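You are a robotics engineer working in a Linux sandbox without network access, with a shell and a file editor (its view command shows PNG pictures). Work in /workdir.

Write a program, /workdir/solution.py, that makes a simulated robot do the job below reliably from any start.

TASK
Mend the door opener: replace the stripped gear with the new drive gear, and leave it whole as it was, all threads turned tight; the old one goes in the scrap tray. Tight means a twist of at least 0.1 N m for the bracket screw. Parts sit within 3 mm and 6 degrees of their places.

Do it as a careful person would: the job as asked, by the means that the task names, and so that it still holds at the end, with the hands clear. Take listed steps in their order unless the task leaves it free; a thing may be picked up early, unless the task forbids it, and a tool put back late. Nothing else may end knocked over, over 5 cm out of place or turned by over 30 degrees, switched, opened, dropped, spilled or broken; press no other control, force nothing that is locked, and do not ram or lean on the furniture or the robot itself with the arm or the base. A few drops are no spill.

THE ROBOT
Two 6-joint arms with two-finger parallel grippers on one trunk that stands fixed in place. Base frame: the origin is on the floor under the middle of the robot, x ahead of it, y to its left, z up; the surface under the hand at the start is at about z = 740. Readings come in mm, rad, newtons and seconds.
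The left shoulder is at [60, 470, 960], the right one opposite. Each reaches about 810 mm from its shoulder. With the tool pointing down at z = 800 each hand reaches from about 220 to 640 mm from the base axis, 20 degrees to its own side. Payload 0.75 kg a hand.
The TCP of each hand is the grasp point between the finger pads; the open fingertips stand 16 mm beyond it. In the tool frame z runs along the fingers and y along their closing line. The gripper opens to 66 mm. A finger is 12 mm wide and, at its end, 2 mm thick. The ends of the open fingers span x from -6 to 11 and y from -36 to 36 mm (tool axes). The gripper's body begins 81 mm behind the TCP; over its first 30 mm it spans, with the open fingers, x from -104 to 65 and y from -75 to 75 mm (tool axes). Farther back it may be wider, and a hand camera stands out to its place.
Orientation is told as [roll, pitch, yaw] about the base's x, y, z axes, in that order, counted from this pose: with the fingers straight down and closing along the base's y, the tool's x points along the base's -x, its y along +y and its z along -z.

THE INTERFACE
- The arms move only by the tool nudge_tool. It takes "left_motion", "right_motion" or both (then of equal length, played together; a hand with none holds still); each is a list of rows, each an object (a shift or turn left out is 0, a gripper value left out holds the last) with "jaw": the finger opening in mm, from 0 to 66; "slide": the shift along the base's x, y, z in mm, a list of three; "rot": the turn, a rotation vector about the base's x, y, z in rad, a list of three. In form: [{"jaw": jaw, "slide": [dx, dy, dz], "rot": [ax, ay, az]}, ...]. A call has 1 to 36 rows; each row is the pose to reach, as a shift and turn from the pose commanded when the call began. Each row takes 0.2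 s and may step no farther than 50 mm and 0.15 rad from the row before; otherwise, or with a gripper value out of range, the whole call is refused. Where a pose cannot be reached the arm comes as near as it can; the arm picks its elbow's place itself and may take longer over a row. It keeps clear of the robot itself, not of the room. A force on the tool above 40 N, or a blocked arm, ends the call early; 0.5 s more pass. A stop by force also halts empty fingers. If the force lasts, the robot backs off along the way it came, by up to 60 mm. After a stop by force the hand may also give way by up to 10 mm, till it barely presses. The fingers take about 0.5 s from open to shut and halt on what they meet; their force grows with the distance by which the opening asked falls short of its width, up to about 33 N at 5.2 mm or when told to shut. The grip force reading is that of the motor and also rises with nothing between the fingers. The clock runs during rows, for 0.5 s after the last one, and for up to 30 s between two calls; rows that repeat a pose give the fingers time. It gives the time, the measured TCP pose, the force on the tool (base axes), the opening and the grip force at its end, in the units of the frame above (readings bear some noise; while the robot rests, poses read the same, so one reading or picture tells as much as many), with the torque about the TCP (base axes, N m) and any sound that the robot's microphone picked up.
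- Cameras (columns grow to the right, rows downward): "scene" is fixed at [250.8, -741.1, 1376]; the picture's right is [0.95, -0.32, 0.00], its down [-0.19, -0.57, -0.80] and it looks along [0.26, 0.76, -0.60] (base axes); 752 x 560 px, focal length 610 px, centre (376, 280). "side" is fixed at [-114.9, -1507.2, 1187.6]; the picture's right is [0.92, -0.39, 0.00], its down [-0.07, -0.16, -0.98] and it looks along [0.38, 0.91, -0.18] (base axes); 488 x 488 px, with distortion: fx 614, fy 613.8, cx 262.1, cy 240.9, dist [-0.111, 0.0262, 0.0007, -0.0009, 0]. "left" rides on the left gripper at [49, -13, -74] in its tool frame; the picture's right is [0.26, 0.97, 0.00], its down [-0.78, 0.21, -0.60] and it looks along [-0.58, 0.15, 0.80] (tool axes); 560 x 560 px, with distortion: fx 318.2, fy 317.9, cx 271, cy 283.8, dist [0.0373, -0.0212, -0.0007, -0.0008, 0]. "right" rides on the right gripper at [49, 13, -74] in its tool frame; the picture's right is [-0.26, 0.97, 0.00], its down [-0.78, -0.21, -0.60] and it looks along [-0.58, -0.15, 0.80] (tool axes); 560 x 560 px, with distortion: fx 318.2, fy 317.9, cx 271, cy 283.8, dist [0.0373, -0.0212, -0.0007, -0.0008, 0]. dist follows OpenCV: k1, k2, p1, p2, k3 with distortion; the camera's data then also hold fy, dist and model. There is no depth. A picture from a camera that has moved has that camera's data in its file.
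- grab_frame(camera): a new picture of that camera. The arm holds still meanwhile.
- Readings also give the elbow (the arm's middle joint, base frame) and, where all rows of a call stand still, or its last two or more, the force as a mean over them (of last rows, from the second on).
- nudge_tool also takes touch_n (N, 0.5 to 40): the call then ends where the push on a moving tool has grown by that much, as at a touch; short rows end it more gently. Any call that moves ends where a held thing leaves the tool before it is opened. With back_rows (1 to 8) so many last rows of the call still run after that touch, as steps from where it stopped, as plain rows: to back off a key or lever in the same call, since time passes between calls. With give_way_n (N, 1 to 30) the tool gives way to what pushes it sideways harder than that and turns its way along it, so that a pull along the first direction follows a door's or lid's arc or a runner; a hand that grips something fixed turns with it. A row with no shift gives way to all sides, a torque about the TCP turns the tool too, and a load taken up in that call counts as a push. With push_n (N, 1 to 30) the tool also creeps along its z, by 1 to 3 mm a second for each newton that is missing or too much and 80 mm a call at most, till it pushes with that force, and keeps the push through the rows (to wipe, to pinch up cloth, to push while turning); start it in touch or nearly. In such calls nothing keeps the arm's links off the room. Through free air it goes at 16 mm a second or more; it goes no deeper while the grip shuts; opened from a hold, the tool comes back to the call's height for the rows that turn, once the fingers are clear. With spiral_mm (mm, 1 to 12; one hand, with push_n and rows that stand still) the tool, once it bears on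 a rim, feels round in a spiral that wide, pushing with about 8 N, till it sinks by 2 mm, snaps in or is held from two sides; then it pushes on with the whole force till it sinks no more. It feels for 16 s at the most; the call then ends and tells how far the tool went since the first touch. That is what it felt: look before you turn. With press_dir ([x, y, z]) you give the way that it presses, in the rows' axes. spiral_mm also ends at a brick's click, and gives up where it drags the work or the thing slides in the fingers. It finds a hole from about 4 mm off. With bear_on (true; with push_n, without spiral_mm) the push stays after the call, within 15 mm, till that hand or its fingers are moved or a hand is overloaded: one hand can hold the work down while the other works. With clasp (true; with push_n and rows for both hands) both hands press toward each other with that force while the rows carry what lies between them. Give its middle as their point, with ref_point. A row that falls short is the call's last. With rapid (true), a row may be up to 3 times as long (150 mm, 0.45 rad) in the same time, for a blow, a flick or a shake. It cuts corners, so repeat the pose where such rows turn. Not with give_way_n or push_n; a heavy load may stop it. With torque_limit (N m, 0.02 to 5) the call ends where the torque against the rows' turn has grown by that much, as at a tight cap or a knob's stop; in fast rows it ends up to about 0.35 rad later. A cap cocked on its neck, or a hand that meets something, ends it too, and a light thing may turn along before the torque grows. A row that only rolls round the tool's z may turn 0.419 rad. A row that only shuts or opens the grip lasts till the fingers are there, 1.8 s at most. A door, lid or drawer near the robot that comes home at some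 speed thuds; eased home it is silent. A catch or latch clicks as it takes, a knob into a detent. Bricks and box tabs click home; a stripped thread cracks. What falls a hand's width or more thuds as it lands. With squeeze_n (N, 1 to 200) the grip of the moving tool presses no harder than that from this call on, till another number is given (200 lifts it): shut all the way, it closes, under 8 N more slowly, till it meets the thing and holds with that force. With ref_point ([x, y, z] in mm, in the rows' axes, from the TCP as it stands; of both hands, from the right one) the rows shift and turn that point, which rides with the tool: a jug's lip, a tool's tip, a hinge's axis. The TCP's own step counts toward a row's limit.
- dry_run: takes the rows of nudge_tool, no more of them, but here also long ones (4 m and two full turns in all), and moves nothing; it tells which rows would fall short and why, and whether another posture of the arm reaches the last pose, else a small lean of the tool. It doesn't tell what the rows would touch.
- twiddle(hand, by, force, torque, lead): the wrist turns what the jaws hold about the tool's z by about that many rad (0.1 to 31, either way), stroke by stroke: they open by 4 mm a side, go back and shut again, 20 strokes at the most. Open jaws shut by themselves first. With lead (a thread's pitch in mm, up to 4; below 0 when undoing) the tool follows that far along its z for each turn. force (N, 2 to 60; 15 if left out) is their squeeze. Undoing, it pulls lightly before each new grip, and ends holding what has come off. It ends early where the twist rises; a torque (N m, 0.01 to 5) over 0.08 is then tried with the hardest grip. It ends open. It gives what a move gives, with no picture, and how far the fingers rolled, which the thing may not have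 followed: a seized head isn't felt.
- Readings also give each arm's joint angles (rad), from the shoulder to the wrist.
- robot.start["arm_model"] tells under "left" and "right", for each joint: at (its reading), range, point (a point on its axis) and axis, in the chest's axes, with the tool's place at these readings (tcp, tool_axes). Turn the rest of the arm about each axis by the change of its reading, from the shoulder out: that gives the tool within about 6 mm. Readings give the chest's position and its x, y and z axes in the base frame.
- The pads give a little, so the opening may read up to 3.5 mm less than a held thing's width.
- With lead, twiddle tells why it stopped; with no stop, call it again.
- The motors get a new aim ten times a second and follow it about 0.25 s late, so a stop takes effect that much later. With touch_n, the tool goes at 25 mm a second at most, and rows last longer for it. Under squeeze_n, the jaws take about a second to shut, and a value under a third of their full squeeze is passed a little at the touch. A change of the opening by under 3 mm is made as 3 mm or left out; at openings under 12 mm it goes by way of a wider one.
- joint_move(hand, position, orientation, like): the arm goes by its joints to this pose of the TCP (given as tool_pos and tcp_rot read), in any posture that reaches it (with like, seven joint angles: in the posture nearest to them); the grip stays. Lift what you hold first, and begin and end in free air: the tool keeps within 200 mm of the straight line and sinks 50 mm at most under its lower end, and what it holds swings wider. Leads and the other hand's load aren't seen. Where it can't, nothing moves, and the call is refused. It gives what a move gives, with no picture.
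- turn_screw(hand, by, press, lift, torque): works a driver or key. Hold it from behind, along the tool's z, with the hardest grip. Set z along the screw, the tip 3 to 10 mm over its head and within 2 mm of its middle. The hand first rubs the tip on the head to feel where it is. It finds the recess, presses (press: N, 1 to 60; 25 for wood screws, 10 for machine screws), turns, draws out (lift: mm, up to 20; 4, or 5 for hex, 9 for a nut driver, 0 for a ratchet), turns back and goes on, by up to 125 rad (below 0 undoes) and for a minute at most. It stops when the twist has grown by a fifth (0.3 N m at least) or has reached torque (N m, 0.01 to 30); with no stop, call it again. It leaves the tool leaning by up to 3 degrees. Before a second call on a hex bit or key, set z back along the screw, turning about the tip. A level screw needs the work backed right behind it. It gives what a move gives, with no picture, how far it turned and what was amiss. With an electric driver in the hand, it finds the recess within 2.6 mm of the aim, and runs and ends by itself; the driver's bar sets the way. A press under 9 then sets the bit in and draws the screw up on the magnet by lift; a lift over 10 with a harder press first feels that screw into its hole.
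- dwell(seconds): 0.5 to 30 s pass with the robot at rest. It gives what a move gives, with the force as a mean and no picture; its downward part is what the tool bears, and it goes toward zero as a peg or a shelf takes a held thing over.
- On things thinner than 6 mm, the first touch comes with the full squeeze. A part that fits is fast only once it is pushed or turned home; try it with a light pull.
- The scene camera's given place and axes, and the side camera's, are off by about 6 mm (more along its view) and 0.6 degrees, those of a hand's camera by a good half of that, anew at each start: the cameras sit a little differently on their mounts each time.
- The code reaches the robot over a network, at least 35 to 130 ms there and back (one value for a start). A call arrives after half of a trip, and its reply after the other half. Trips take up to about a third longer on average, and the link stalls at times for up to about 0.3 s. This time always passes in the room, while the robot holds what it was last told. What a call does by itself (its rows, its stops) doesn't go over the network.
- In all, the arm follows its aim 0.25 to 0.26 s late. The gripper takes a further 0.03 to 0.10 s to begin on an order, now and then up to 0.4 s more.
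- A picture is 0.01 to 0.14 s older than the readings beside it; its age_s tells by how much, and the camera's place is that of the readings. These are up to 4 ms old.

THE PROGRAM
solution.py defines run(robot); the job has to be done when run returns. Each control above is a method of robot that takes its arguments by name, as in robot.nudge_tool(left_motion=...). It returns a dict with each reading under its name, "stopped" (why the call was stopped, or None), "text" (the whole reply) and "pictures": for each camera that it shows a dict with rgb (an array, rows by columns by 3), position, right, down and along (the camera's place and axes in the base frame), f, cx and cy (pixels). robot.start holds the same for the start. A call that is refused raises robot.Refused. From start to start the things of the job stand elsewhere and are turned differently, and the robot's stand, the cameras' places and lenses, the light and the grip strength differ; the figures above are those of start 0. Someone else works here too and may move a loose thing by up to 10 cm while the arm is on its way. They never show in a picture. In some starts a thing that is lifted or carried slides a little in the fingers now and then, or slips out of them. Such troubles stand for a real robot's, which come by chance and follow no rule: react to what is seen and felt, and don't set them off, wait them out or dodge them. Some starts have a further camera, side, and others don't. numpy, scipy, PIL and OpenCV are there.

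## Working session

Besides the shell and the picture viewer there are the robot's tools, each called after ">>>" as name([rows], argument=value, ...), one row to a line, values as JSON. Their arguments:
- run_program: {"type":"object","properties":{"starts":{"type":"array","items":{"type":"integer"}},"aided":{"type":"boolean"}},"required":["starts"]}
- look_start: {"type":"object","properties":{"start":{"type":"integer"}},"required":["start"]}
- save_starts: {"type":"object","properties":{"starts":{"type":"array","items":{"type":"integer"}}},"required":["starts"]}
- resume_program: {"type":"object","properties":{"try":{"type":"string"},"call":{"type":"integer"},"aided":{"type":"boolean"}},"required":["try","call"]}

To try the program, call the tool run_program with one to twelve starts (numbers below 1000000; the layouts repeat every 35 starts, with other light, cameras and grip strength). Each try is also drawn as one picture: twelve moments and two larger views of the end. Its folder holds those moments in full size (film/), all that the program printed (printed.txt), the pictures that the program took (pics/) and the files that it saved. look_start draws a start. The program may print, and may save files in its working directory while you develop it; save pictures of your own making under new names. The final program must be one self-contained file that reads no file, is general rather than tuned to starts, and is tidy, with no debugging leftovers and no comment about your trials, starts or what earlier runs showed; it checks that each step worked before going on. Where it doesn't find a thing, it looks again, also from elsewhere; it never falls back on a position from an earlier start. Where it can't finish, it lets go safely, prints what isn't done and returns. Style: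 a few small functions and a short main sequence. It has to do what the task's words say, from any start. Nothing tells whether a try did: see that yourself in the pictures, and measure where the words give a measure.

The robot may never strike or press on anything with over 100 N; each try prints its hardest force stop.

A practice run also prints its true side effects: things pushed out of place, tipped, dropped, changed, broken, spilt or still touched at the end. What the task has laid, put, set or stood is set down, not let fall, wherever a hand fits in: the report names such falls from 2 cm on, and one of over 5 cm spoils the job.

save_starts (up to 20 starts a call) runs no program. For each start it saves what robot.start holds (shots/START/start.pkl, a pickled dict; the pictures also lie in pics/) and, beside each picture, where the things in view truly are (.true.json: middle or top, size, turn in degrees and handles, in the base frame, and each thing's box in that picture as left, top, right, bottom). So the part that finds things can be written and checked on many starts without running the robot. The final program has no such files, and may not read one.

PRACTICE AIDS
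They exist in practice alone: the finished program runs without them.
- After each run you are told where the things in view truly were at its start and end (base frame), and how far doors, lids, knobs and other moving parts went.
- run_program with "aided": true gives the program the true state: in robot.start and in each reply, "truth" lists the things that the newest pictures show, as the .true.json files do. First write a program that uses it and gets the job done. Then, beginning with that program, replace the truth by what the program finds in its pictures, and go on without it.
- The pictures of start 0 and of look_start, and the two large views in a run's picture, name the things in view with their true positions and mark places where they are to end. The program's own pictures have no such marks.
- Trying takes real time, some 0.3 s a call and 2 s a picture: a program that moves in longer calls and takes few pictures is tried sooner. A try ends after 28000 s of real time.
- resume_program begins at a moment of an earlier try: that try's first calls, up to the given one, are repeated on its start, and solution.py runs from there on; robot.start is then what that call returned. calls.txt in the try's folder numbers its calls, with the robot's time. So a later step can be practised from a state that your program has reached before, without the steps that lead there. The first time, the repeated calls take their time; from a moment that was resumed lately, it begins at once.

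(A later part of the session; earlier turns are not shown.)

View /workdir/dev/a.png

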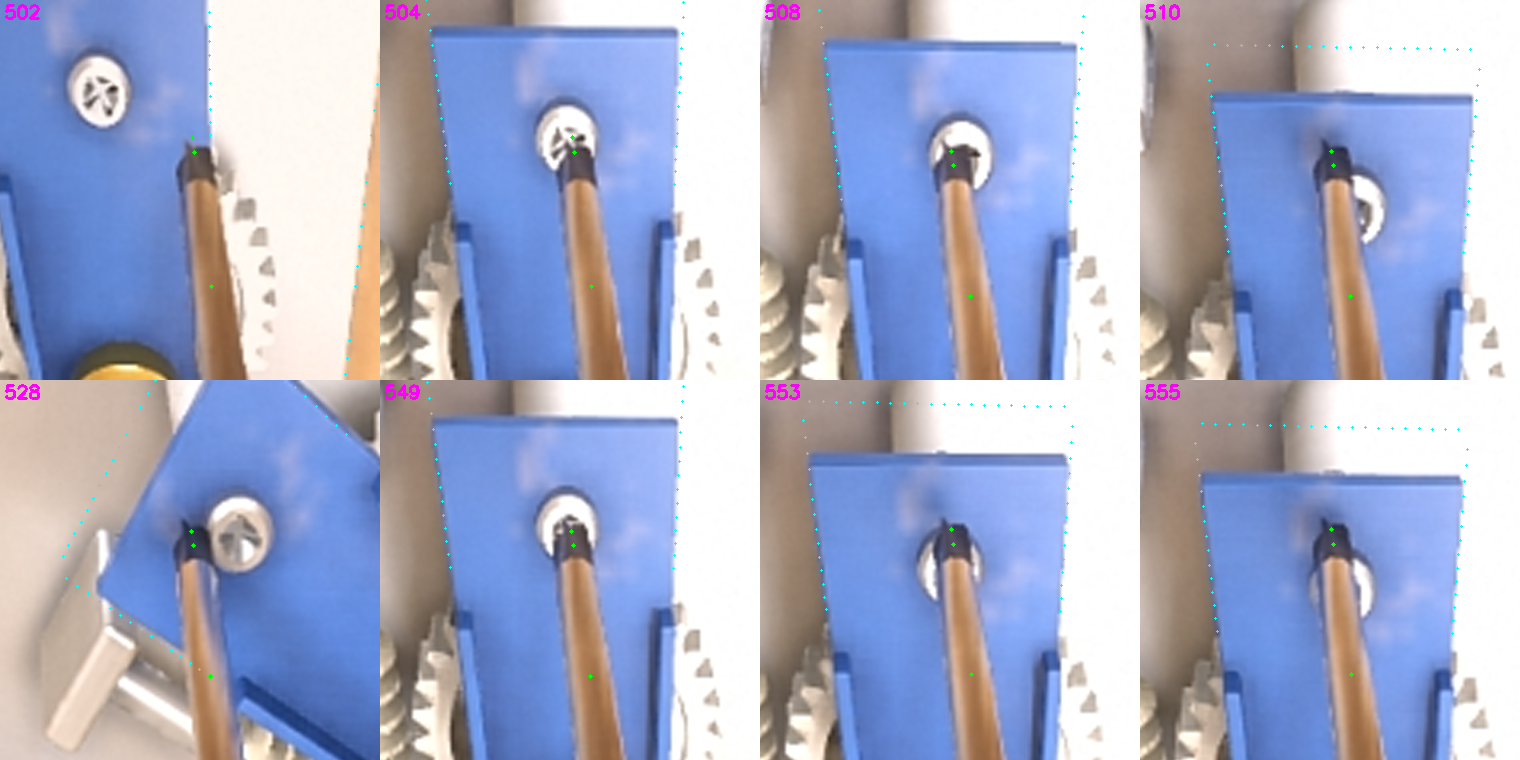

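```bash
cd /workdir/dev; ls; ls p; wc -l p/*; cat mp.py; cat x2.py
```

```text
a.png
b.png
ba0.py
ba1.py
core.py
core_old.py
e1.py
e10.py
e11.py
e12.py
e13.py
e14.py
e15.py
e16.py
e17.py
e18.py
e19.py
e2.py
e20.py
e21.py
e22.py
e3.py
e4.py
e5.py
e6.py
e7.py
e8.py
e9.py
f0.py
f1.py
f2.py
fits.pkl
harness.py
k1.py
k2.py
kin.py
last.py
lg.py
mk.py
mp.py
nt.py
p
plot.py
s1.png
s2.png
s3.png
sid.py
t1.py
t2.py
t3.py
t4.py
t5.py
t6.py
t7.py
tool.py
util.py
v2.py
vis.py
vw.py
x.py
x1.py
x2.py
xlib.py
a_vision.py
b_things.py
c_arm.py
d_bench.py
e_move.py
f_carry.py
g_screws.py
h_driver.py
harness.py
y_main.py
  285 p/a_vision.py
   84 p/b_things.py
  284 p/c_arm.py
  102 p/d_bench.py
   67 p/e_move.py
   91 p/f_carry.py
   61 p/g_screws.py
  120 p/h_driver.py
   95 p/harness.py
   31 p/y_main.py
 1220 total
"""mp.py [last=N] [from=RUN:START:STEP|cCALL] [x=extra] [final]"""
import zlib,sys,pickle,base64,glob,re
o=dict(a.split('=') if '=' in a else (a,1) for a in sys.argv[1:]); state=None
src='\n\n'.join(open(f).read().rstrip('\n')+'\n' for f in sorted(glob.glob('/workdir/dev/p/[a-y]_*.py')))
if 'final' in o:
    src=''.join(l for l in src.splitlines(True) if not l.rstrip().endswith('#D'))+'\n\n'+open('/workdir/dev/p/z_run.py').read()
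else:
    if 'from' in o:
        r,st,k=o['from'].split(':'); d=glob.glob(f'/workdir/runs/{int(r):03d}_start{st}')[0]
        n,s=[(n,s) for n,s in pickle.load(open(d+'/states.pkl','rb')).items() if (n==int(k[1:]) if k[0]=='c' else pickle.loads(zlib.decompress(s))[0]==int(k))][0]
        state=base64.b64encode(s if k[0]!='c' else zlib.compress(pickle.dumps((-1,*pickle.loads(zlib.decompress(s))[1:])))).decode(); print('resume',d.split('/')[-1],'call',n)
    if 'x' in o: src+='\n\n'+open(f"/workdir/dev/{o['x']}.py").read()
    src+=open('/workdir/dev/p/harness.py').read()+f"\nSTATE = {state!r}\nLAST = {o.get('last',99)}\n"
open(o.get('out','/workdir/solution.py'),'w').write(src); compile(src,'s','exec')
def extra(b):
    b.driver.T = b.block.T @ HOLSTER
    take_driver(b)
    tighten(b, 'right')
    tighten(b, 'left')
    return_driver(b)
```

```bash
cd /workdir/dev; cat p/a_vision.py p/b_things.py
```

```text
"""Replace the stripped drive gear of the door opener.

Lengths are in mm, angles in rad, poses are 4 x 4 matrices in the base frame.
"""
import copy
import itertools

import cv2
import numpy as np
from numpy.linalg import inv, norm
from scipy.spatial.transform import Rotation

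TABLE = 740
UP = np.array([0., 0, 1])
DOWN = np.diag([-1., 1., -1.])


class Failed(Exception):
    """A step did not work."""


# ---------------------------------------------------------------- poses

def turn(v):
    return Rotation.from_rotvec(v).as_matrix()


def turn_of(R):
    return Rotation.from_matrix(R).as_rotvec()


def pose(p=(0, 0, 0), R=np.eye(3)):
    T = np.eye(4)
    T[:3, :3], T[:3, 3] = R, p
    return T


def apply(T, P):
    return np.asarray(P, float) @ T[:3, :3].T + T[:3, 3]


def gap_to(A, B):
    """The shift and turn that take pose A to pose B."""
    return np.r_[B[:3, 3] - A[:3, 3], turn_of(B[:3, :3] @ A[:3, :3].T)]


def moved(T, d):
    return pose(T[:3, 3] + d[:3], turn(d[3:]) @ T[:3, :3])


def raised(T, dz):
    return pose(UP * dz) @ T


def heading(v):
    return np.arctan2(v[1], v[0])


def lean(T):
    return np.arccos(min(abs(T[2, 2]), 1))


def level(p, yaw=0.):
    return pose(p, turn(UP * yaw))


def flat(T):
    return level(T[:3, 3], heading(T[:, 0]))


def pointing(yaw, tilt=0.):
    """Axes of a hand that points down, tilted toward the heading yaw."""
    return turn(UP * yaw) @ turn([0, -tilt, 0]) @ DOWN


def first(option):
    return option[0]


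def spread(*sigma):
    return np.diag(np.square(np.array(sigma, float)))


# ---------------------------------------------------------------- pictures

MAP = np.stack(np.meshgrid(np.arange(150, 800, 2.), np.arange(-700, 700, 2.)), -1)


class View:
    """A picture (red, green, blue, and how far it is from dark grey) with the pose of its camera."""

    def __init__(self, picture, T=None):
        rgb = np.asarray(picture['rgb'], np.float32)
        self.rgb = np.dstack([rgb, 1.5 * rgb.max(2) - rgb.min(2)])
        self.img = cv2.GaussianBlur(self.rgb, (0, 0), .8)
        self.f = np.array([picture['f'], picture.get('fy', picture['f'])])
        self.c = np.array([picture['cx'], picture['cy']]) - .5
        self.dist = np.array(picture.get('dist', np.zeros(5)), float)
        axes = turn(turn_of(np.array([picture['right'], picture['down'], picture['along']]).T))
        self.T = pose(picture['position'], axes) if T is None else T
        self.hidden = np.zeros(self.rgb.shape[:2], np.uint8)

    def coarser(self, p, grain):
        """This view with pixels of at least grain mm at the point p."""
        size = min(round(len(self.rgb) * norm(p - self.T[:3, 3]) / self.f[0] / grain), len(self.rgb))
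        view, k = copy.copy(self), size / len(self.rgb)
        view.rgb, view.hidden = (cv2.resize(a, None, fx=k, fy=k, interpolation=cv2.INTER_AREA)
                                 for a in (self.rgb, self.hidden))
        view.img, view.f, view.c = cv2.GaussianBlur(view.rgb, (0, 0), 1.), self.f * k, (self.c + .5) * k - .5
        return view

    def project(self, P):
        q = (P - self.T[:3, 3]) @ self.T[:3, :3]
        x, y = np.moveaxis(q[..., :2] / np.maximum(q[..., 2:], 1.), -1, 0)
        k1, k2, p1, p2, _ = self.dist
        r = np.minimum(x * x + y * y, 2.)
        g = 1 + k1 * r + k2 * r * r
        return self.c + self.f * np.stack([x * g + 2 * p1 * x * y + p2 * (r + 2 * x * x),
                                           y * g + 2 * p2 * x * y + p1 * (r + 2 * y * y)], -1)

    def ray(self, u):
        K = np.array([[self.f[0], 0, self.c[0]], [0, self.f[1], self.c[1]], [0, 0, 1]])
        d = self.T[:3, :3] @ np.r_[cv2.undistortPoints(np.array([[u]], float), K, self.dist).ravel(), 1]
        return d / norm(d)

    def colour(self, u):
        m = np.asarray(u, np.float32)
        return cv2.remap(self.img, m[..., 0], m[..., 1], cv2.INTER_LINEAR, borderMode=cv2.BORDER_REPLICATE)

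    def shows(self, u):
        h, w = self.hidden.shape
        x, y = np.clip(u[..., 0], 0, w - 1).astype(int), np.clip(u[..., 1], 0, h - 1).astype(int)
        return (x > 2) & (x < w - 3) & (y > 2) & (y < h - 3) & (self.hidden[y, x] == 0)

    def hide(self, P):
        hull = cv2.convexHull(np.clip(self.project(P), -3000, 3000).astype(np.int32))
        cv2.fillConvexPoly(self.hidden, hull, 1)
        cv2.polylines(self.hidden, [hull], True, 1, 9)

    def plan(self, z):
        """Red, green and blue on the map's cells at the height z; zero where nothing is seen."""
        u = self.project(np.dstack([MAP, np.full(MAP.shape[:2], z)]))
        return np.moveaxis(self.colour(u)[..., :3] * self.shows(u)[..., None], -1, 0)

    def patches(self, colour, z, size, bridge=6):
        """Level poses of the patches of a colour that measure about size at the height z."""
        mask = cv2.morphologyEx(colour(*self.plan(z)).astype(np.uint8), cv2.MORPH_OPEN, np.ones((3, 3)))
        mask = cv2.morphologyEx(mask, cv2.MORPH_CLOSE, np.ones((bridge // 2, bridge // 2)))
        for contour in cv2.findContours(mask, cv2.RETR_EXTERNAL, cv2.CHAIN_APPROX_SIMPLE)[0]:
            middle, sides, angle = cv2.minAreaRect(MAP[contour[:, 0, 1], contour[:, 0, 0]].astype(np.float32))
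            ratio = np.sort(sides) / np.sort(size)
            if ratio.min() > .55 and ratio.max() < 1.9:
                yield level([*middle, z], np.radians(angle + 90 * (sides[0] > sides[1])))


def red(r, g, b):
    return r > 2.1 * g + 5


def blue(r, g, b):
    return b > 1.25 * r + 8


def yellow(r, g, b):
    return (g > .76 * r) & (b < .55 * g) & (r > 80)


def brown(r, g, b):
    return (r > 1.15 * g) & (r < 1.9 * g) & (g > 1.1 * b) & (r > 35)


def white(r, g, b):
    return (b > .55 * r) & (b > 1.7 * np.median(b[brown(r, g, b)]))


def grey(r, g, b):
    return (r < 1.25 * b) & (b < 1.25 * r) & ~white(r, g, b)


# ---------------------------------------------------------------- outlines
# One row for each sample of an edge: point, tangent, outward direction, the colour that the inside
# has more of, and the height of the wall below the edge.

BLUE, RED, WOOD, PALE = np.array([[-1, 0, 1, 0], [1, -1, 0, 0], [.8, .4, -.7, 0], [.7, .5, -.4, 0]])
WHITE, LIGHT, DARK = np.array([[0, .3, .7, 0], [.33, .33, .33, 0], [0, 0, 0, -1]])


def line(a, b, out, cue, wall=0., step=5.):
    a, b = np.array(a, float), np.array(b, float)
    n = max(2, int(norm(b - a) / step))
    return np.hstack([a + np.outer((np.arange(n) + .5) / n, b - a),
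                      np.tile(np.r_[(b - a) / norm(b - a), out, cue, wall], (n, 1))])


def ring(r, z, cue, wall=0., n=24, at=(0, 0)):
    a = np.arange(n) * 2 * np.pi / n
    out = np.stack([np.cos(a), np.sin(a), 0 * a], 1)
    return np.hstack([out * r + [*at, z], np.cross(UP, out), out, np.tile(np.r_[cue, wall], (n, 1))])


def oblong(x, y, z, cue, wall=0., corner=0., step=5.):
    return np.vstack([line((s * x, corner - y, z), (s * x, y - corner, z), (s, 0, 0), cue, wall, step) for s in (-1, 1)]
                     + [line((corner - x, s * y, z), (x - corner, s * y, z), (0, s, 0), cue, wall, step) for s in (-1, 1)])


def toothed(root, tip, count, z, cue, wall):
    a = (np.arange(count)[:, None] + [-.375, -.15, .15, .375]).ravel() * 2 * np.pi / count
    P = np.c_[np.c_[np.cos(a), np.sin(a)] * np.tile([root, tip, tip, root], count)[:, None], np.full(len(a), z)]
    return np.vstack([line(p, q, np.cross(q - p, UP) / norm(q - p), cue, wall) for p, q in zip(P, np.roll(P, -1, 0))])


def placed(E, T):
    return np.hstack([apply(T, E[:, :3]), E[:, 3:6] @ T[:3, :3].T, E[:, 6:9] @ T[:3, :3].T, E[:, 9:]])


def lay(view, E, T):
    """The points of the outline E that bound it in this view, their pixels and outward normals."""
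    P = E[:, :3].copy()
    P[:, 2] -= E[:, 13] * (np.sum((apply(inv(T), view.T[:3, 3]) - P) * E[:, 6:9], 1) > 0)
    u, along, out = (view.project(apply(T, P + d)) for d in (0, E[:, 3:6] * .1, E[:, 6:9] * .1))
    n = (along - u)[:, ::-1] * [1, -1]
    return P, u, n * (np.sign(np.sum(n * (out - u), 1)) / (norm(n, axis=1) + 1e-9))[:, None]


def match(view, E, u, n, reach, least):
    """How far along its normal each sample meets a fitting edge, and how clear that is."""
    d = np.arange(-reach - 2, reach + 2.01, .5)
    probe = u[:, None] + d[:, None] * n[:, None]
    side = (n[:, ::-1] * [1, -1])[:, None]
    c = sum(np.einsum('ndk,nk->nd', view.colour(probe + k * side), E[:, 9:13]) for k in (-1.5, 0, 1.5)) / 3
    s = (c[:, :-6] - c[:, 6:]) * view.shows(probe[:, 3:-3])
    a, b, c, d = s[:, :-2], s[:, 1:-1], s[:, 2:], d[4:-4]
    peak = (b >= a) & (b >= c) & (a > 0) & (c > 0) & (b > least)
    best = np.arange(len(s)), np.argmax(peak * b * np.exp(-.35 * (d / reach) ** 2), 1)
    a, b, c = a[best], b[best], c[best]
    return d[best[1]] + .25 * (a - c) / np.minimum(a - 2 * b + c, -1e-6), peak[best] * np.minimum(b / (3 * least), 1)


def fit(view, E, expected, pivot, doubt, guess=None, reaches=(10, 7, 5, 3, 2, 2), least=7):
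    """Fit an outline's pose to a view. Gives the pose, the share that matches, and the doubt left."""
    T = expected if guess is None else guess
    local, prior = apply(inv(expected), pivot), inv(doubt)
    for reach in reaches:
        P, u, n = lay(view, E, T)
        seen = view.shows(u)
        if seen.sum() < max(6, .15 * len(E)):
            return expected, 0., doubt
        P, u, n = P[seen], u[seen], n[seen]
        off, w = match(view, E[seen], u, n, reach, least)
        goal = u + off[:, None] * n
        for scale in (reach / 2, reach / 3, reach / 4):
            X, c = apply(T, P), apply(T, local)
            u = view.project(X)
            r = np.sum((goal - u) * n, 1)
            g = np.stack([np.sum((view.project(X + e * .1) - u) * n, 1) * 10 for e in np.eye(3)], 1)
            J, W = np.hstack([g, np.cross(X - c, g)]), .5 * w / (1 + (r / max(scale, .6)) ** 2) ** 2
            H = J.T @ (J * W[:, None]) + prior
            d = np.linalg.solve(H, J.T @ (W * r) - prior @ np.r_[c - pivot, gap_to(expected, T)[3:]])
            T = pose(c + d[:3], turn(d[3:])) @ pose(-c) @ T
    return T, np.average((w > 0) & (abs(r) < 1.2), weights=1 / (((n @ n.T) ** 8).sum(1) + 10)), inv(H)


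def sweep(view, E, T, span, step=3, count=3):
    """The likeliest poses among those that T gives when it is swung about the camera."""
    _, u, n = lay(view, E, T)
    seen = view.shows(u)
    if seen.sum() < 6:
        return [T]
    g = np.arange(-span, span + 1, step)
    shifts = np.stack(np.meshgrid(g, g), -1).reshape(-1, 1, 2)
    at = u + shifts
    s = np.einsum('snk,nk->sn', view.colour(at - 4 * n) - view.colour(at + 4 * n), E[:, 9:13])
    score = (np.clip(s, -15, 40) * view.shows(at) / (((n @ n.T) ** 8 * seen).sum(1) + 10)).sum(1)
    middle, eye, poses = u[seen].mean(0), view.T[:3, 3], []
    for _ in range(count):
        best = shifts[np.argmax(score), 0]
        score[norm(shifts[:, 0] - best, axis=1) < 9] = -np.inf
        poses.append(pose(eye, turn(np.cross(view.ray(middle), view.ray(middle + best)))) @ pose(-eye) @ T)
    return poses


def best_fit(fits):
    return max(fits, key=lambda f: f[1], default=(None, 0.))


# ---------------------------------------------------------------- the things
# Each frame has its origin in the middle of the thing's underside; the opener's lies under its shaft.

PLATE = np.vstack([
    line((-60.3, -90, 18), (-60.3, 200, 18), (-1, 0, 0), BLUE, 2),
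    line((-60, -90.1, 18), (105, -90.1, 18), (0, -1, 0), BLUE, 2, 4),
    line((-60, 200.9, 18), (105, 200.9, 18), (0, 1, 0), BLUE, 2, 4),
    line((105.1, -90, 48.7), (105.1, 120, 48.7), (1, 0, 0), BLUE),
    line((-75.5, -105, 13), (-75.5, 216, 13), (-1, 0, 0), WOOD, 0, 6),
    line((-75, -105.4, 13), (119, -105.4, 13), (0, -1, 0), WOOD, 0, 6),
    line((-75, 216.3, 13), (119, 216.3, 13), (0, 1, 0), WOOD, 0, 6)])
BRACKET = oblong(20, 72, 3.5, BLUE, 3.5, step=2)
BRACKET = BRACKET[abs(BRACKET[:, 1]) > 43]
HEAD = ring(5.4, 0, -BLUE, n=16)
PINCH = np.array([2., 0, 10])
HOLSTER = pose((0, -60, 5))


class Thing:
    """What a thing looks like, how it is held, and where it is."""
    grain, bridge, turns, phases, sure, shown, play = .1, 6, 2, (0,), .6, .5, .14
    T = held = None

    def __init__(self, name, size, edges, colour, mark, **more):
        self.name, self.edges, self.colour, self.mark = name, edges, colour, np.array(mark)
        x, y, z = np.array(size) / [2, 2, 1]
        self.patch, self.boxes, self.round = size[:2], [(-x, -y, 0, x, y, z)], x == y
        self.bulk = np.array([(a * x, b * y, 0) for a in (-1, 0, 1) for b in (-1, -.5, 0, .5, 1)
                              if not self.round or a * a + b * b < 1.3])
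        self.__dict__.update(more)

    def fit(self, view, T, shift, tilt, reaches=(10, 7, 5, 3, 2, 2), axes=np.eye(3), height=0):
        """The pose near T that fits best, and how well. Shift and tilt are the doubts along and about the axes."""
        view, axes = view.coarser(T[:3, 3], self.grain), np.kron(np.eye(2), axes)
        doubt = axes @ spread(*shift, *tilt, .1) @ axes.T
        found, good, _ = best_fit(fit(view, self.edges, T @ level((0, 0, 0), phase), apply(T, UP * height), doubt,
                                      reaches=reaches) for phase in self.phases)
        if self.round:
            found = found @ level((0, 0, 0), -heading((inv(T) @ found)[:, 0]))
        return found, good * min(1, view.shows(lay(view, self.edges, found)[1]).mean() / self.shown)

    def guesses(self, view, z):
        """Poses at the height z that the patches of the thing's colour suggest."""
        for patch in view.patches(self.colour, z + self.mark[2], self.patch, self.bridge):
            for yaw in np.linspace(0, 2 * np.pi, 1 if self.round else self.turns, endpoint=False):
                T = patch @ level((0, 0, 0), yaw) @ pose(-self.mark)
                yield T if self.round else level(sweep(view, self.edges, T, 21, count=1)[0][:3, 3], heading(T[:, 0]))

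    def search(self, view, z=TABLE, near=None, radius=np.inf):
        """The best fit of the thing, upright at the height z."""
        guesses = [T for T in self.guesses(view, z) if near is None or norm((T - near)[:2, 3]) < radius]
        if near is not None:
            guesses = [T for T in guesses if self.round or T[:2, 0] @ near[:2, 0] > 0] + [near]
        return best_fit(self.fit(view, T, (20, 20, 6), (.02, .02)) for T in guesses)

    def grips(self):
        """Poses of the hand in the frame of the thing: tilted more and more about the closing line."""
        ways = [(0, 1)] if self.round else [(side * np.pi / 2, sign) for side in (-1, 1) for sign in (-1, 1)]
        return [pose(UP * self.pinch, pointing(yaw, sign * tilt)) @ pose(-PINCH)
                for yaw, sign in ways for tilt in np.arange(0, .6 if self.round else .36, .07)]


def make_things():
    gear = dict(mark=(0, 0, 12), grain=1.5, seat=34, pinch=22, width=28.4)
    holes = [ring(3.2, 70, -LIGHT, n=8, at=(0, y)) for y in (5, 55)]
    return dict(
        opener=Thing('opener', (40, 144, 0), np.vstack([PLATE, placed(BRACKET, pose(UP * 72))]), blue, (0, 0, 77),
                     bridge=70, sure=.5,
                     boxes=[(-76, -106, 0, 119, 217, 20), (98, -90, 0, 108, 200, 50), (0, 85, 0, 90, 200, 92),
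                            (-55, 95, 0, -5, 195, 55), (-22, -72, 0, 22, 72, 82), (-25, -25, 0, 25, 25, 119)]),
        cap=Thing('shaft cap', (25, 25, 17), ring(11.45, 17, RED, 17), red, (0, 0, 12),
                  grain=.5, seat=102, pinch=11, width=22.4),
        sprocket=Thing('sprocket', (48, 48, 17), toothed(20, 25.7, 12, 4, DARK, 4), grey, (0, 0, 3),
                       grain=.6, phases=(0, .13, .26, .39), seat=85, pinch=14, width=22.4),
        bracket=Thing('bracket', (40, 144, 14), BRACKET, blue, (0, 0, 5), 
                      grain=.4, bridge=30, play=.02, seat=72, pinch=7, width=39.8),
        old=Thing('stripped gear', (71, 71, 30), ring(34, 13, WOOD, 13, 48), yellow, **gear),
        new=Thing('new gear', (71, 71, 30), np.vstack([ring(34, 13, WHITE, 13, 48), ring(6.3, 30, -LIGHT, n=12)]), white,
                  **gear),
        tray=Thing('scrap tray', (110, 130, 28), oblong(55, 65, 28, RED, 28, 14), red, (0, 0, 20), grain=1.5, turns=1),
        block=Thing('screwdriver block', (70, 162, 70), np.vstack([oblong(35, 81, 70, PALE, 0, 3), *holes]), yellow,
                    (0, -60, 197), patch=(34, 34), turns=24, grain=1, sure=.7, shown=.9),
        driver=Thing('screwdriver', (44, 44, 207), None, yellow, (0, 0, 195), width=25.5, play=.1,
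                     bulk=np.outer(np.arange(0, 200, 20), UP)))
```

```bash
cd /workdir/dev; cat p/c_arm.py p/d_bench.py
```

```text
# ---------------------------------------------------------------- the arms

FINGERS = np.array([(2, 28, 8, 9), (2, -28, 8, 9), (2, 0, 8, 9), (0, 38, -30, 22), (0, -38, -30, 22)], float)
BODY = np.array([(0, 50, -85, 28), (0, -50, -85, 28), (47, 0, -84, 25), (-80, 0, -105, 28), (-45, 0, -110, 28),
                 (0, 0, -135, 45), (0, 0, -195, 42)], float)


def finger_outline(gap):
    parts = []
    for s in (-1, 1):
        near, far = np.array([8.9, s * (gap / 2 + 1.3), 16]), np.array([-1.2, s * gap / 2, 16])
        back, flank = np.array([-14.7, s * 4.1, -40]), np.array([4., s * 9.05, -20])
        parts += [line(far + [1, 0, 0], far + [9, 0, 0], (0, -s, 0), -LIGHT, 0, .5),
                  line(far + .05 * back, far + .9 * back, (0, -s, 0), -LIGHT, 0, 2.5),
                  line(near + .1 * flank, near + .8 * flank, (1, 0, .5), -LIGHT, 0, 1.6)]
    return np.vstack(parts)


def finger_bulk(gap, side):
    corners = np.array([(-1.2, 0, 16), (8.9, 0, 16), (8.9, 1.5, 16), (-27, 7, -55), (17, 7, -55), (18, 24, -30),
                        (-20, 40, -45)])
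    return (corners + [0, gap / 2, 0]) * [1, side, 1]


class Arm:
    """An arm's model, that model's errors as learnt from pictures, and the arm's moves."""
    JOINTS = [0, 1, 3, 4, 5, 6]
    FRICTION = np.array([.003, .015, .003, .002, .002, .002])
    REACH, LOWEST = 592, 1.2

    def __init__(self, bench, name):
        self.bench, self.name, self.side = bench, name, 1 if name == 'left' else -1
        model, chest = bench.now['arm_model'][name], np.array(bench.now['chest position'])
        self.zero, axes, points = (np.array(model[key])[self.JOINTS] for key in ('at', 'axis', 'point'))
        self.axes, self.points = axes / norm(axes, axis=1)[:, None], points + chest
        self.rest = pose(model['tcp'] + chest, turn(turn_of(np.transpose(model['tool_axes']))))
        self.shoulder = self.points[1]
        self.mount = inv(self.reading()) @ View(bench.now['pictures'][name]).T
        self.bias, self.doubt = np.zeros(9), spread(.02, .04, .04, .06, .05, .02, 10, 10, 4)
        self.sag, self.seen_at = np.array([0, .018, .006, 0, 0, 0]), self.joints()
        self.aim, self.load = None, None
        self.home = pose((300, 400 * self.side, 1060), pointing(0))

    def get(self, key):
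        return np.array(self.bench.now[f'{self.name}_{key}'])

    def joints(self):
        return self.get('joint angles')[self.JOINTS]

    def wrist(self):
        return self.joints()[5] * np.sign(self.axes[5] @ self.rest[:3, 2])

    def reading(self):
        return pose(self.get('tool_pos'), Rotation.from_euler('xyz', self.get('tcp_rot')).as_matrix() @ DOWN)

    def forward(self, q):
        """The model's tool pose and Jacobian at the joint angles q."""
        T, axes, points = np.eye(4), [], []
        for axis, point, R in zip(self.axes, self.points, turn(self.axes * (q - self.zero)[:, None])):
            axes.append(T[:3, :3] @ axis)
            points.append(apply(T, point))
            T = T @ pose(point - R @ point, R)
        T = T @ self.rest
        return T, np.vstack([np.cross(axes, T[:3, 3] - points).T, np.transpose(axes)])

    def reading_at(self, q):
        return self.forward(q)[0] @ inv(self.forward(self.joints())[0]) @ self.reading()

    @staticmethod
    def without(J, joint, gap):
        """The turns of the other joints that close the gap; the tool's lean gives way."""
        weight = np.array([1, 1, 1, 30, 30, 30.])
        return np.linalg.lstsq(np.delete(J, joint, 1) * weight[:, None], gap * weight, rcond=None)[0]

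    def joints_at(self, reading, q):
        T = reading @ inv(self.reading()) @ self.forward(self.joints())[0]
        for _ in range(60):
            now, J = self.forward(q)
            d = np.linalg.solve(J, gap_to(now, T))
            if q[2] + d[2] < .1:
                d = np.insert(self.without(J, 2, gap_to(now, T) - J[:, 2] * (.1 - q[2])), 2, .1 - q[2])
            q = q + d / max(1., abs(d).max() / .3)
            if abs(d).max() < 1e-5:
                break
        return q

    def true(self, q=None):
        """Where the tool really is at the joint readings q."""
        return pose(self.bias[6:]) @ self.reading_at((self.joints() if q is None else q) + self.bias[:6])

    def solve(self, T, q, shoulder=None):
        """Joint readings near q for the true pose T, if need be with the shoulder's angle given."""
        q = self.joints_at(pose(-self.bias[6:]) @ T, q + self.bias[:6]) - self.bias[:6]
        if shoulder is not None or q[1] > self.LOWEST:
            q[1] = shoulder or self.LOWEST
            for _ in range(4):
                q += np.insert(self.without(self.forward(q + self.bias[:6])[1], 1, gap_to(self.true(q), T)), 1, 0)
        return q

    # seeing

    def calibrate(self):
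        """Correct the camera's mount from the outline of the fingers."""
        view, E = View(self.bench.picture(self.name), self.mount), finger_outline(self.get('finger_gap'))
        T, good, _ = best_fit(fit(view, E, np.eye(4), PINCH, spread(5, 5, 5, .005, .005, .005),
                                  pose(apply(T, PINCH) - PINCH), least=4) for T in sweep(view, E, np.eye(4), 40, 2))
        say('calibrate', self.name, T[:3, 3], good)  #D
        if good > .85:
            self.mount = inv(T) @ self.mount
        return good > .85

    def view(self):
        """A new picture. Where it shows the opener, that corrects the arm's model."""
        view, opener = View(self.bench.picture(self.name), self.true() @ self.mount), self.bench.opener
        for side in (-1, 1):
            view.hide(apply(self.true(), finger_bulk(self.get('finger_gap'), side)))
        view.located = opener.T is not None and self.locate(view, self.bench.landmarks(), opener.T)
        self.bench.note(self, view)  #D
        return view

    def locate(self, view, E, where):
        q, tool = self.joints(), self.true()
        drift = .0005 + abs(q - self.seen_at)[[0, 1, 2, 2, 2, 5]] * [.012, .012, .012, .012, .012, .0024]
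        doubt = self.doubt + spread(*drift, .2, .2, .2)
        H = np.hstack([self.forward(q + self.bias[:6])[1], np.eye(6)[:, :3]])
        S = H @ doubt @ H.T + spread(.1, .1, .1, .001, .001, .001)
        guesses = sweep(view, E, where, 60, 3, 4) if np.trace(S[:3, :3]) > 16 else []
        T, good, left = best_fit(fit(view, E, where, tool[:3, 3], S, guess) for guess in guesses + [where])
        target, gain = where @ inv(T) @ tool, doubt @ H.T @ inv(S)
        say('  locate', self.name, gap_to(tool, target)[:3], np.degrees(gap_to(tool, target)[3:]), good, np.sqrt(np.diag(left))[:3])  #D
        if good < .45:
            return False
        for _ in range(3):
            self.bias = self.bias + gain @ gap_to(self.true(), target)
        self.doubt, self.seen_at = doubt - gain @ (S - left) @ gain.T, q
        view.T = self.true() @ self.mount
        return True

    # planning

    def stretch(self, T):
        """From the shoulder to the wrist."""
        return T[:3, 3] - 200 * T[:3, 2] - self.shoulder

    def twist(self, T):
        """The hand's yaw, counted from the arm's own heading."""
        return heading(turn(-UP * heading(self.stretch(T))) @ np.cross(T[:3, 1], UP))

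    def between(self, A, B, shares):
        """Poses on the straight way from A to B, turning the way that the wrist can."""
        yaw = UP * (self.twist(B) - self.twist(A) + heading(self.stretch(B)) - heading(self.stretch(A)))
        rest = turn_of(turn(-yaw) @ B[:3, :3] @ A[:3, :3].T)
        return [pose(A[:3, 3] * (1 - s) + B[:3, 3] * s, turn(yaw * s) @ turn(rest * s) @ A[:3, :3]) for s in shares]

    def within_reach(self, T):
        v = self.stretch(T)
        excess = 1 - np.sqrt((self.REACH - 12) ** 2 - v[2] ** 2) / norm(v[:2])
        return pose(-max(excess, 0) * v * [1, 1, 0]) @ T

    def clearance(self, T, whole=True):
        """How far the forearm and the hand stay from all things; if whole, also the fingers and their load."""
        v = self.stretch(T)
        rise = UP - v * v[2] / (v @ v)
        elbow = v / 2 + rise / norm(rise) * np.sqrt(max(303 ** 2 - v @ v / 4, 0))
        balls = np.vstack([BODY, FINGERS]) if whole else BODY
        if whole and self.load:
            balls = np.vstack([balls, np.pad(apply(self.load.held, self.load.bulk), ((0, 0), (0, 1)))])
        P = np.vstack([apply(T, balls[:, :3]), self.shoulder + np.linspace(v, elbow, 7)])
        return (self.bench.distance(P, self.load) - np.r_[balls[:, 3], np.full(7, 32)]).min()

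    def room(self, T, whole=True):
        return min(self.clearance(T, whole), 3 * (self.REACH - norm(self.stretch(T))))

    def over(self, T, least=30):
        """The lowest pose above T from which the hand can move sideways."""
        return next((raised(T, h) for h in range(least, 220, 5) if self.clearance(raised(T, h)) > 10), raised(T, least))

    def route(self, A, B):
        """The lowest clear way from A to B."""
        best, enough = (-np.inf, None), min(self.room(A) - 1, self.room(B) - 1, 15)
        for z in range(TABLE + 40, 1120, 30):
            stops = [A, *(self.within_reach(raised(T, z - T[2, 3])) for T in (A, B) if T[2, 3] < z), B]
            room = min(self.room(T) for P, Q in zip(stops, stops[1:])
                       for T in self.between(P, Q, np.linspace(0, 1, 3 + int(norm(gap_to(P, Q)[:3]) / 20))))
            best = max(best, (room, stops), key=first)
            if room >= enough:
                break
        say('  route', self.name, [T[:3, 3].round() for T in best[1]], 'room', best[0], enough)  #D
        return best[1][1:]

    # moving

    def sync(self):
        """Command the pose that the arm is in, so that the commanded pose is known."""
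        self.aim = self.reading_at(self.joints() - self.sag)
        self.bench.call('joint_move', hand=self.name, position=self.aim[:3, 3].tolist(),
                        orientation=Rotation.from_matrix(self.aim[:3, :3] @ DOWN).as_euler('xyz').tolist(),
                        like=np.insert(self.joints(), 2, 0).tolist())

    def send(self, steps, jaw=None, **options):
        """Play shifts and turns from the commanded pose. Tells whether they ran to their end."""
        grip = {} if jaw is None else {'jaw': jaw}
        rows = [dict(slide=d[:3].tolist(), rot=d[3:].tolist(), **grip) for d in steps]
        reply = self.bench.call('nudge_tool', **{self.name + '_motion': rows}, **options)
        stopped = reply['stopped'] or 'out of reach' in reply['text']
        self.aim = moved(self.aim, steps[-1])
        if stopped:
            say('STOPPED', stopped, self.true()[:3, 3], self.get('finger_gap'))  #D
            self.sync()
        return not stopped

    def go(self, T, step=25., stiff=False, free=True):
        """Move straight to the true pose T, leading each joint by its sag and friction."""
        start, now = self.joints(), self.true()
        half = self.between(now, T, [.5])[0]
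        n = int(max(1, np.ceil(norm(gap_to(now, T)[:3]) / step), np.ceil(norm(gap_to(now, half)[3:]) / .055)))
        shares = np.r_[.5, 1:n, n - .3, n - .08, n] / n if n > 1 else [1]
        aims, q, way = [], start, np.zeros(6)
        for P in self.between(now, T, shares):
            last, q = q, self.solve(P, q, start[1] if stiff else None)
            way = np.clip(way + (q - last) / .004, -1, 1)
            aims.append(self.reading_at(q - self.sag + self.FRICTION * way))
        if not self.follow(aims + aims[-1:]):
            return False
        if free:
            off = self.joints() - self.joints_at(self.aim, self.joints())
            slid = (abs(way) == 1) & ((self.joints() - start) * way > .005)
            seen = np.where(slid, off + self.FRICTION * way, np.clip(self.sag, off - self.FRICTION, off + self.FRICTION))
            self.sag = self.sag + .3 * (seen - self.sag)
        return True

    def follow(self, aims):
        d = gap_to(self.aim, aims[0])
        n = int(max(norm(d[:3]) / 45, norm(d[3:]) / .14)) + 1
        aims = [moved(self.aim, d * k / n) for k in range(1, n)] + aims
        return all(self.send([gap_to(self.aim, A) for A in aims[k:k + 24]]) for k in range(0, len(aims), 24))

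    def settle(self, T, tolerance=1., tries=3):
        for _ in range(tries):
            d = gap_to(self.true(), T)
            if norm(d[:3] * [1, 1, .6]) > tolerance or norm(d[3:]) > .025:
                self.go(T, stiff=abs(self.solve(T, self.joints())[1] - self.joints()[1]) < .015)

    def travel(self, T):
        """Go to T round all that is known to stand in the way. The other arm makes room first."""
        for arm in self.bench.arms:
            if arm is not self and arm.true()[1, 3] * arm.side < 350:
                arm.travel_alone(arm.home)
        self.travel_alone(T)

    def travel_alone(self, T):
        for stop in self.route(self.true(), T):
            if not self.go(stop, 25 if self.load else 35):
                raise Failed(f'the {self.name} arm was stopped on its way')

    def roll(self, angle, wait=0, **options):
        n = int(np.ceil(abs(angle) / .4)) or 1
        return self.send([np.r_[0, 0, 0, self.aim[:3, 2] * angle * k / n] for k in [0] * wait + [*range(1, n + 1)]],
                         **options)

    def jaw(self, gap, rows=2, **options):
        return self.send([np.zeros(6)] * rows, gap, **options)

    def lower(self, T):
        """Go down to T in short steps, and rock the load where it binds."""
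        rock, height = 2, (self.true() - T)[2, 3]
        while height > 4.5 and rock < 7:
            self.go(raised(T, max(height - 15, -3)), 5, free=False)
            say('   lower', gap_to(T, self.true())[:3], self.get('ft_force'))  #D
            if (self.true() - T)[2, 3] > max(height - 4, 4.5):
                rock, y = rock + .7, self.true()[:3, 1]
                self.send([np.r_[rock * (np.cross(y, UP) * np.sin(a) + .4 * y * np.sin(2 * a)),
                                 self.load.play * (UP * np.sin(2 * a) + .3 * y * np.sin(3 * a))]
                           for a in np.linspace(0, 2 * np.pi, 17)[1:]])
                say('    rock', gap_to(T, self.true())[:3], self.get('ft_force'))  #D
            height = (self.true() - T)[2, 3]

    def press(self, way, force, depth):
        """Push along way in small steps until the tool bears that force or has been led that deep."""
        for _ in range(int(depth / 3)):
            if -self.get('ft_force') @ way > force:
                break
            self.send([np.r_[way * 3, 0, 0, 0]])
        return -self.get('ft_force') @ way > force
# ---------------------------------------------------------------- the bench

PLATFORM = 180, 838


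class Bench:
    """The robot, the things before it, and the bare table as far as it has been seen."""

    def __init__(self, robot):
        self.robot, self.now, self.things = robot, robot.start, make_things()
        self.__dict__.update(self.things)
        self.left, self.right = self.arms = Arm(self, 'left'), Arm(self, 'right')
        self.table = np.zeros(MAP.shape[:2], bool)

    def call(self, name, **arguments):
        reply = getattr(self.robot, name)(**arguments)
        if 'left_tool_pos' in reply:
            self.now = reply
        return reply

    def picture(self, camera):
        return self.call('grab_frame', camera=camera)['pictures'][camera]

    def distance(self, P, *ignored):
        """How far the points P are from the nearest thing, or from the robot's own platform."""
        least = norm(np.maximum(P[:, ::2] - PLATFORM, 0), axis=1)
        for thing in self.things.values():
            if thing.T is not None and thing not in ignored:
                p = ((P - thing.T[:3, 3]) @ thing.T[:3, :3])[:, None]
                low, high = np.hsplit(np.array(thing.boxes), 2)
                d = np.maximum(low - p, p - high)
                least = np.minimum(least, (norm(np.maximum(d, 0), axis=2) + np.minimum(d.max(2), 0)).min(1))
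        return least

    def seat(self, part):
        return raised(self.opener.T, part.seat)

    def landmarks(self):
        """The opener's outline, with the bracket while that is on its seat."""
        return self.opener.edges if self.bracket.T is not None and on_shaft(self, self.bracket.T) else PLATE

    def scene(self):
        view = View(self.picture('scene'))
        self.note(None, view)  #D
        return view

    def lookouts(self, thing):
        """Pictures from ever more places, those nearest to the thing's last place first."""
        yield self.scene()
        places = [(arm, pose((330, y * arm.side, 1050), pointing(0, tilt)))
                  for y in (130, 400, 260) for arm in self.arms for tilt in (0, .45)]
        if thing.T is not None:
            places.sort(key=lambda place: abs(place[1][1, 3] - thing.T[1, 3]))
        for arm, T in places:
            arm.travel(T)
            yield arm.view()
            yield self.scene()

    def find(self, thing, views=()):
        """Find a thing that stands on the table, in these views or else in new ones."""
        for view in itertools.chain(views, self.lookouts(thing)):
            self.map_table(view)
            T, good = thing.search(view)
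            say('find', thing.name, None if T is None else T[:3, 3], good)  #D
            if good > thing.sure:
                thing.T = raised(flat(T), TABLE - T[2, 3])
                return
        raise Failed(f'the {thing.name} was not found')

    def map_table(self, view):
        self.table |= cv2.morphologyEx(brown(*view.plan(TABLE)).astype(np.uint8), cv2.MORPH_CLOSE, np.ones((7, 7))) > 0


def survey(bench):
    """Find all things, and fit each arm's model to the opener."""
    views = [View(bench.now['pictures']['scene'])]
    for arm in bench.arms:
        arm.sync()
        arm.go(pose([*arm.true()[:2, 3], arm.home[2, 3]], pointing(0)), 35)
        for shift in ((0, 0, 0), (80, 0, 0), (40, 70, 0), (40, -70, 0)):
            arm.go(pose(shift) @ arm.home, 35)
            if arm.calibrate():
                break
    views.append(bench.scene())
    bench.find(bench.opener, views)
    for part in (bench.cap, bench.sprocket, bench.bracket, bench.old):
        part.T = bench.seat(part)
    for arm in bench.arms:
        for shift in ((-50, 0, 290), (-90, 40, 290), (-30, -40, 290), (-70, 0, 290)):
            T = pose(apply(bench.opener.T, shift) + [0, 30 * arm.side, 0], pointing(0))
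            arm.travel(arm.within_reach(T))
            view = arm.view()
            if view.located:
                views.insert(0, view)
                break
        else:
            raise Failed(f'the {arm.name} hand does not see the opener')
    for view in views:
        bench.map_table(view)
    for thing in (bench.block, bench.tray, bench.new):
        bench.find(thing, views)
    bench.driver.T = bench.block.T @ HOLSTER
```

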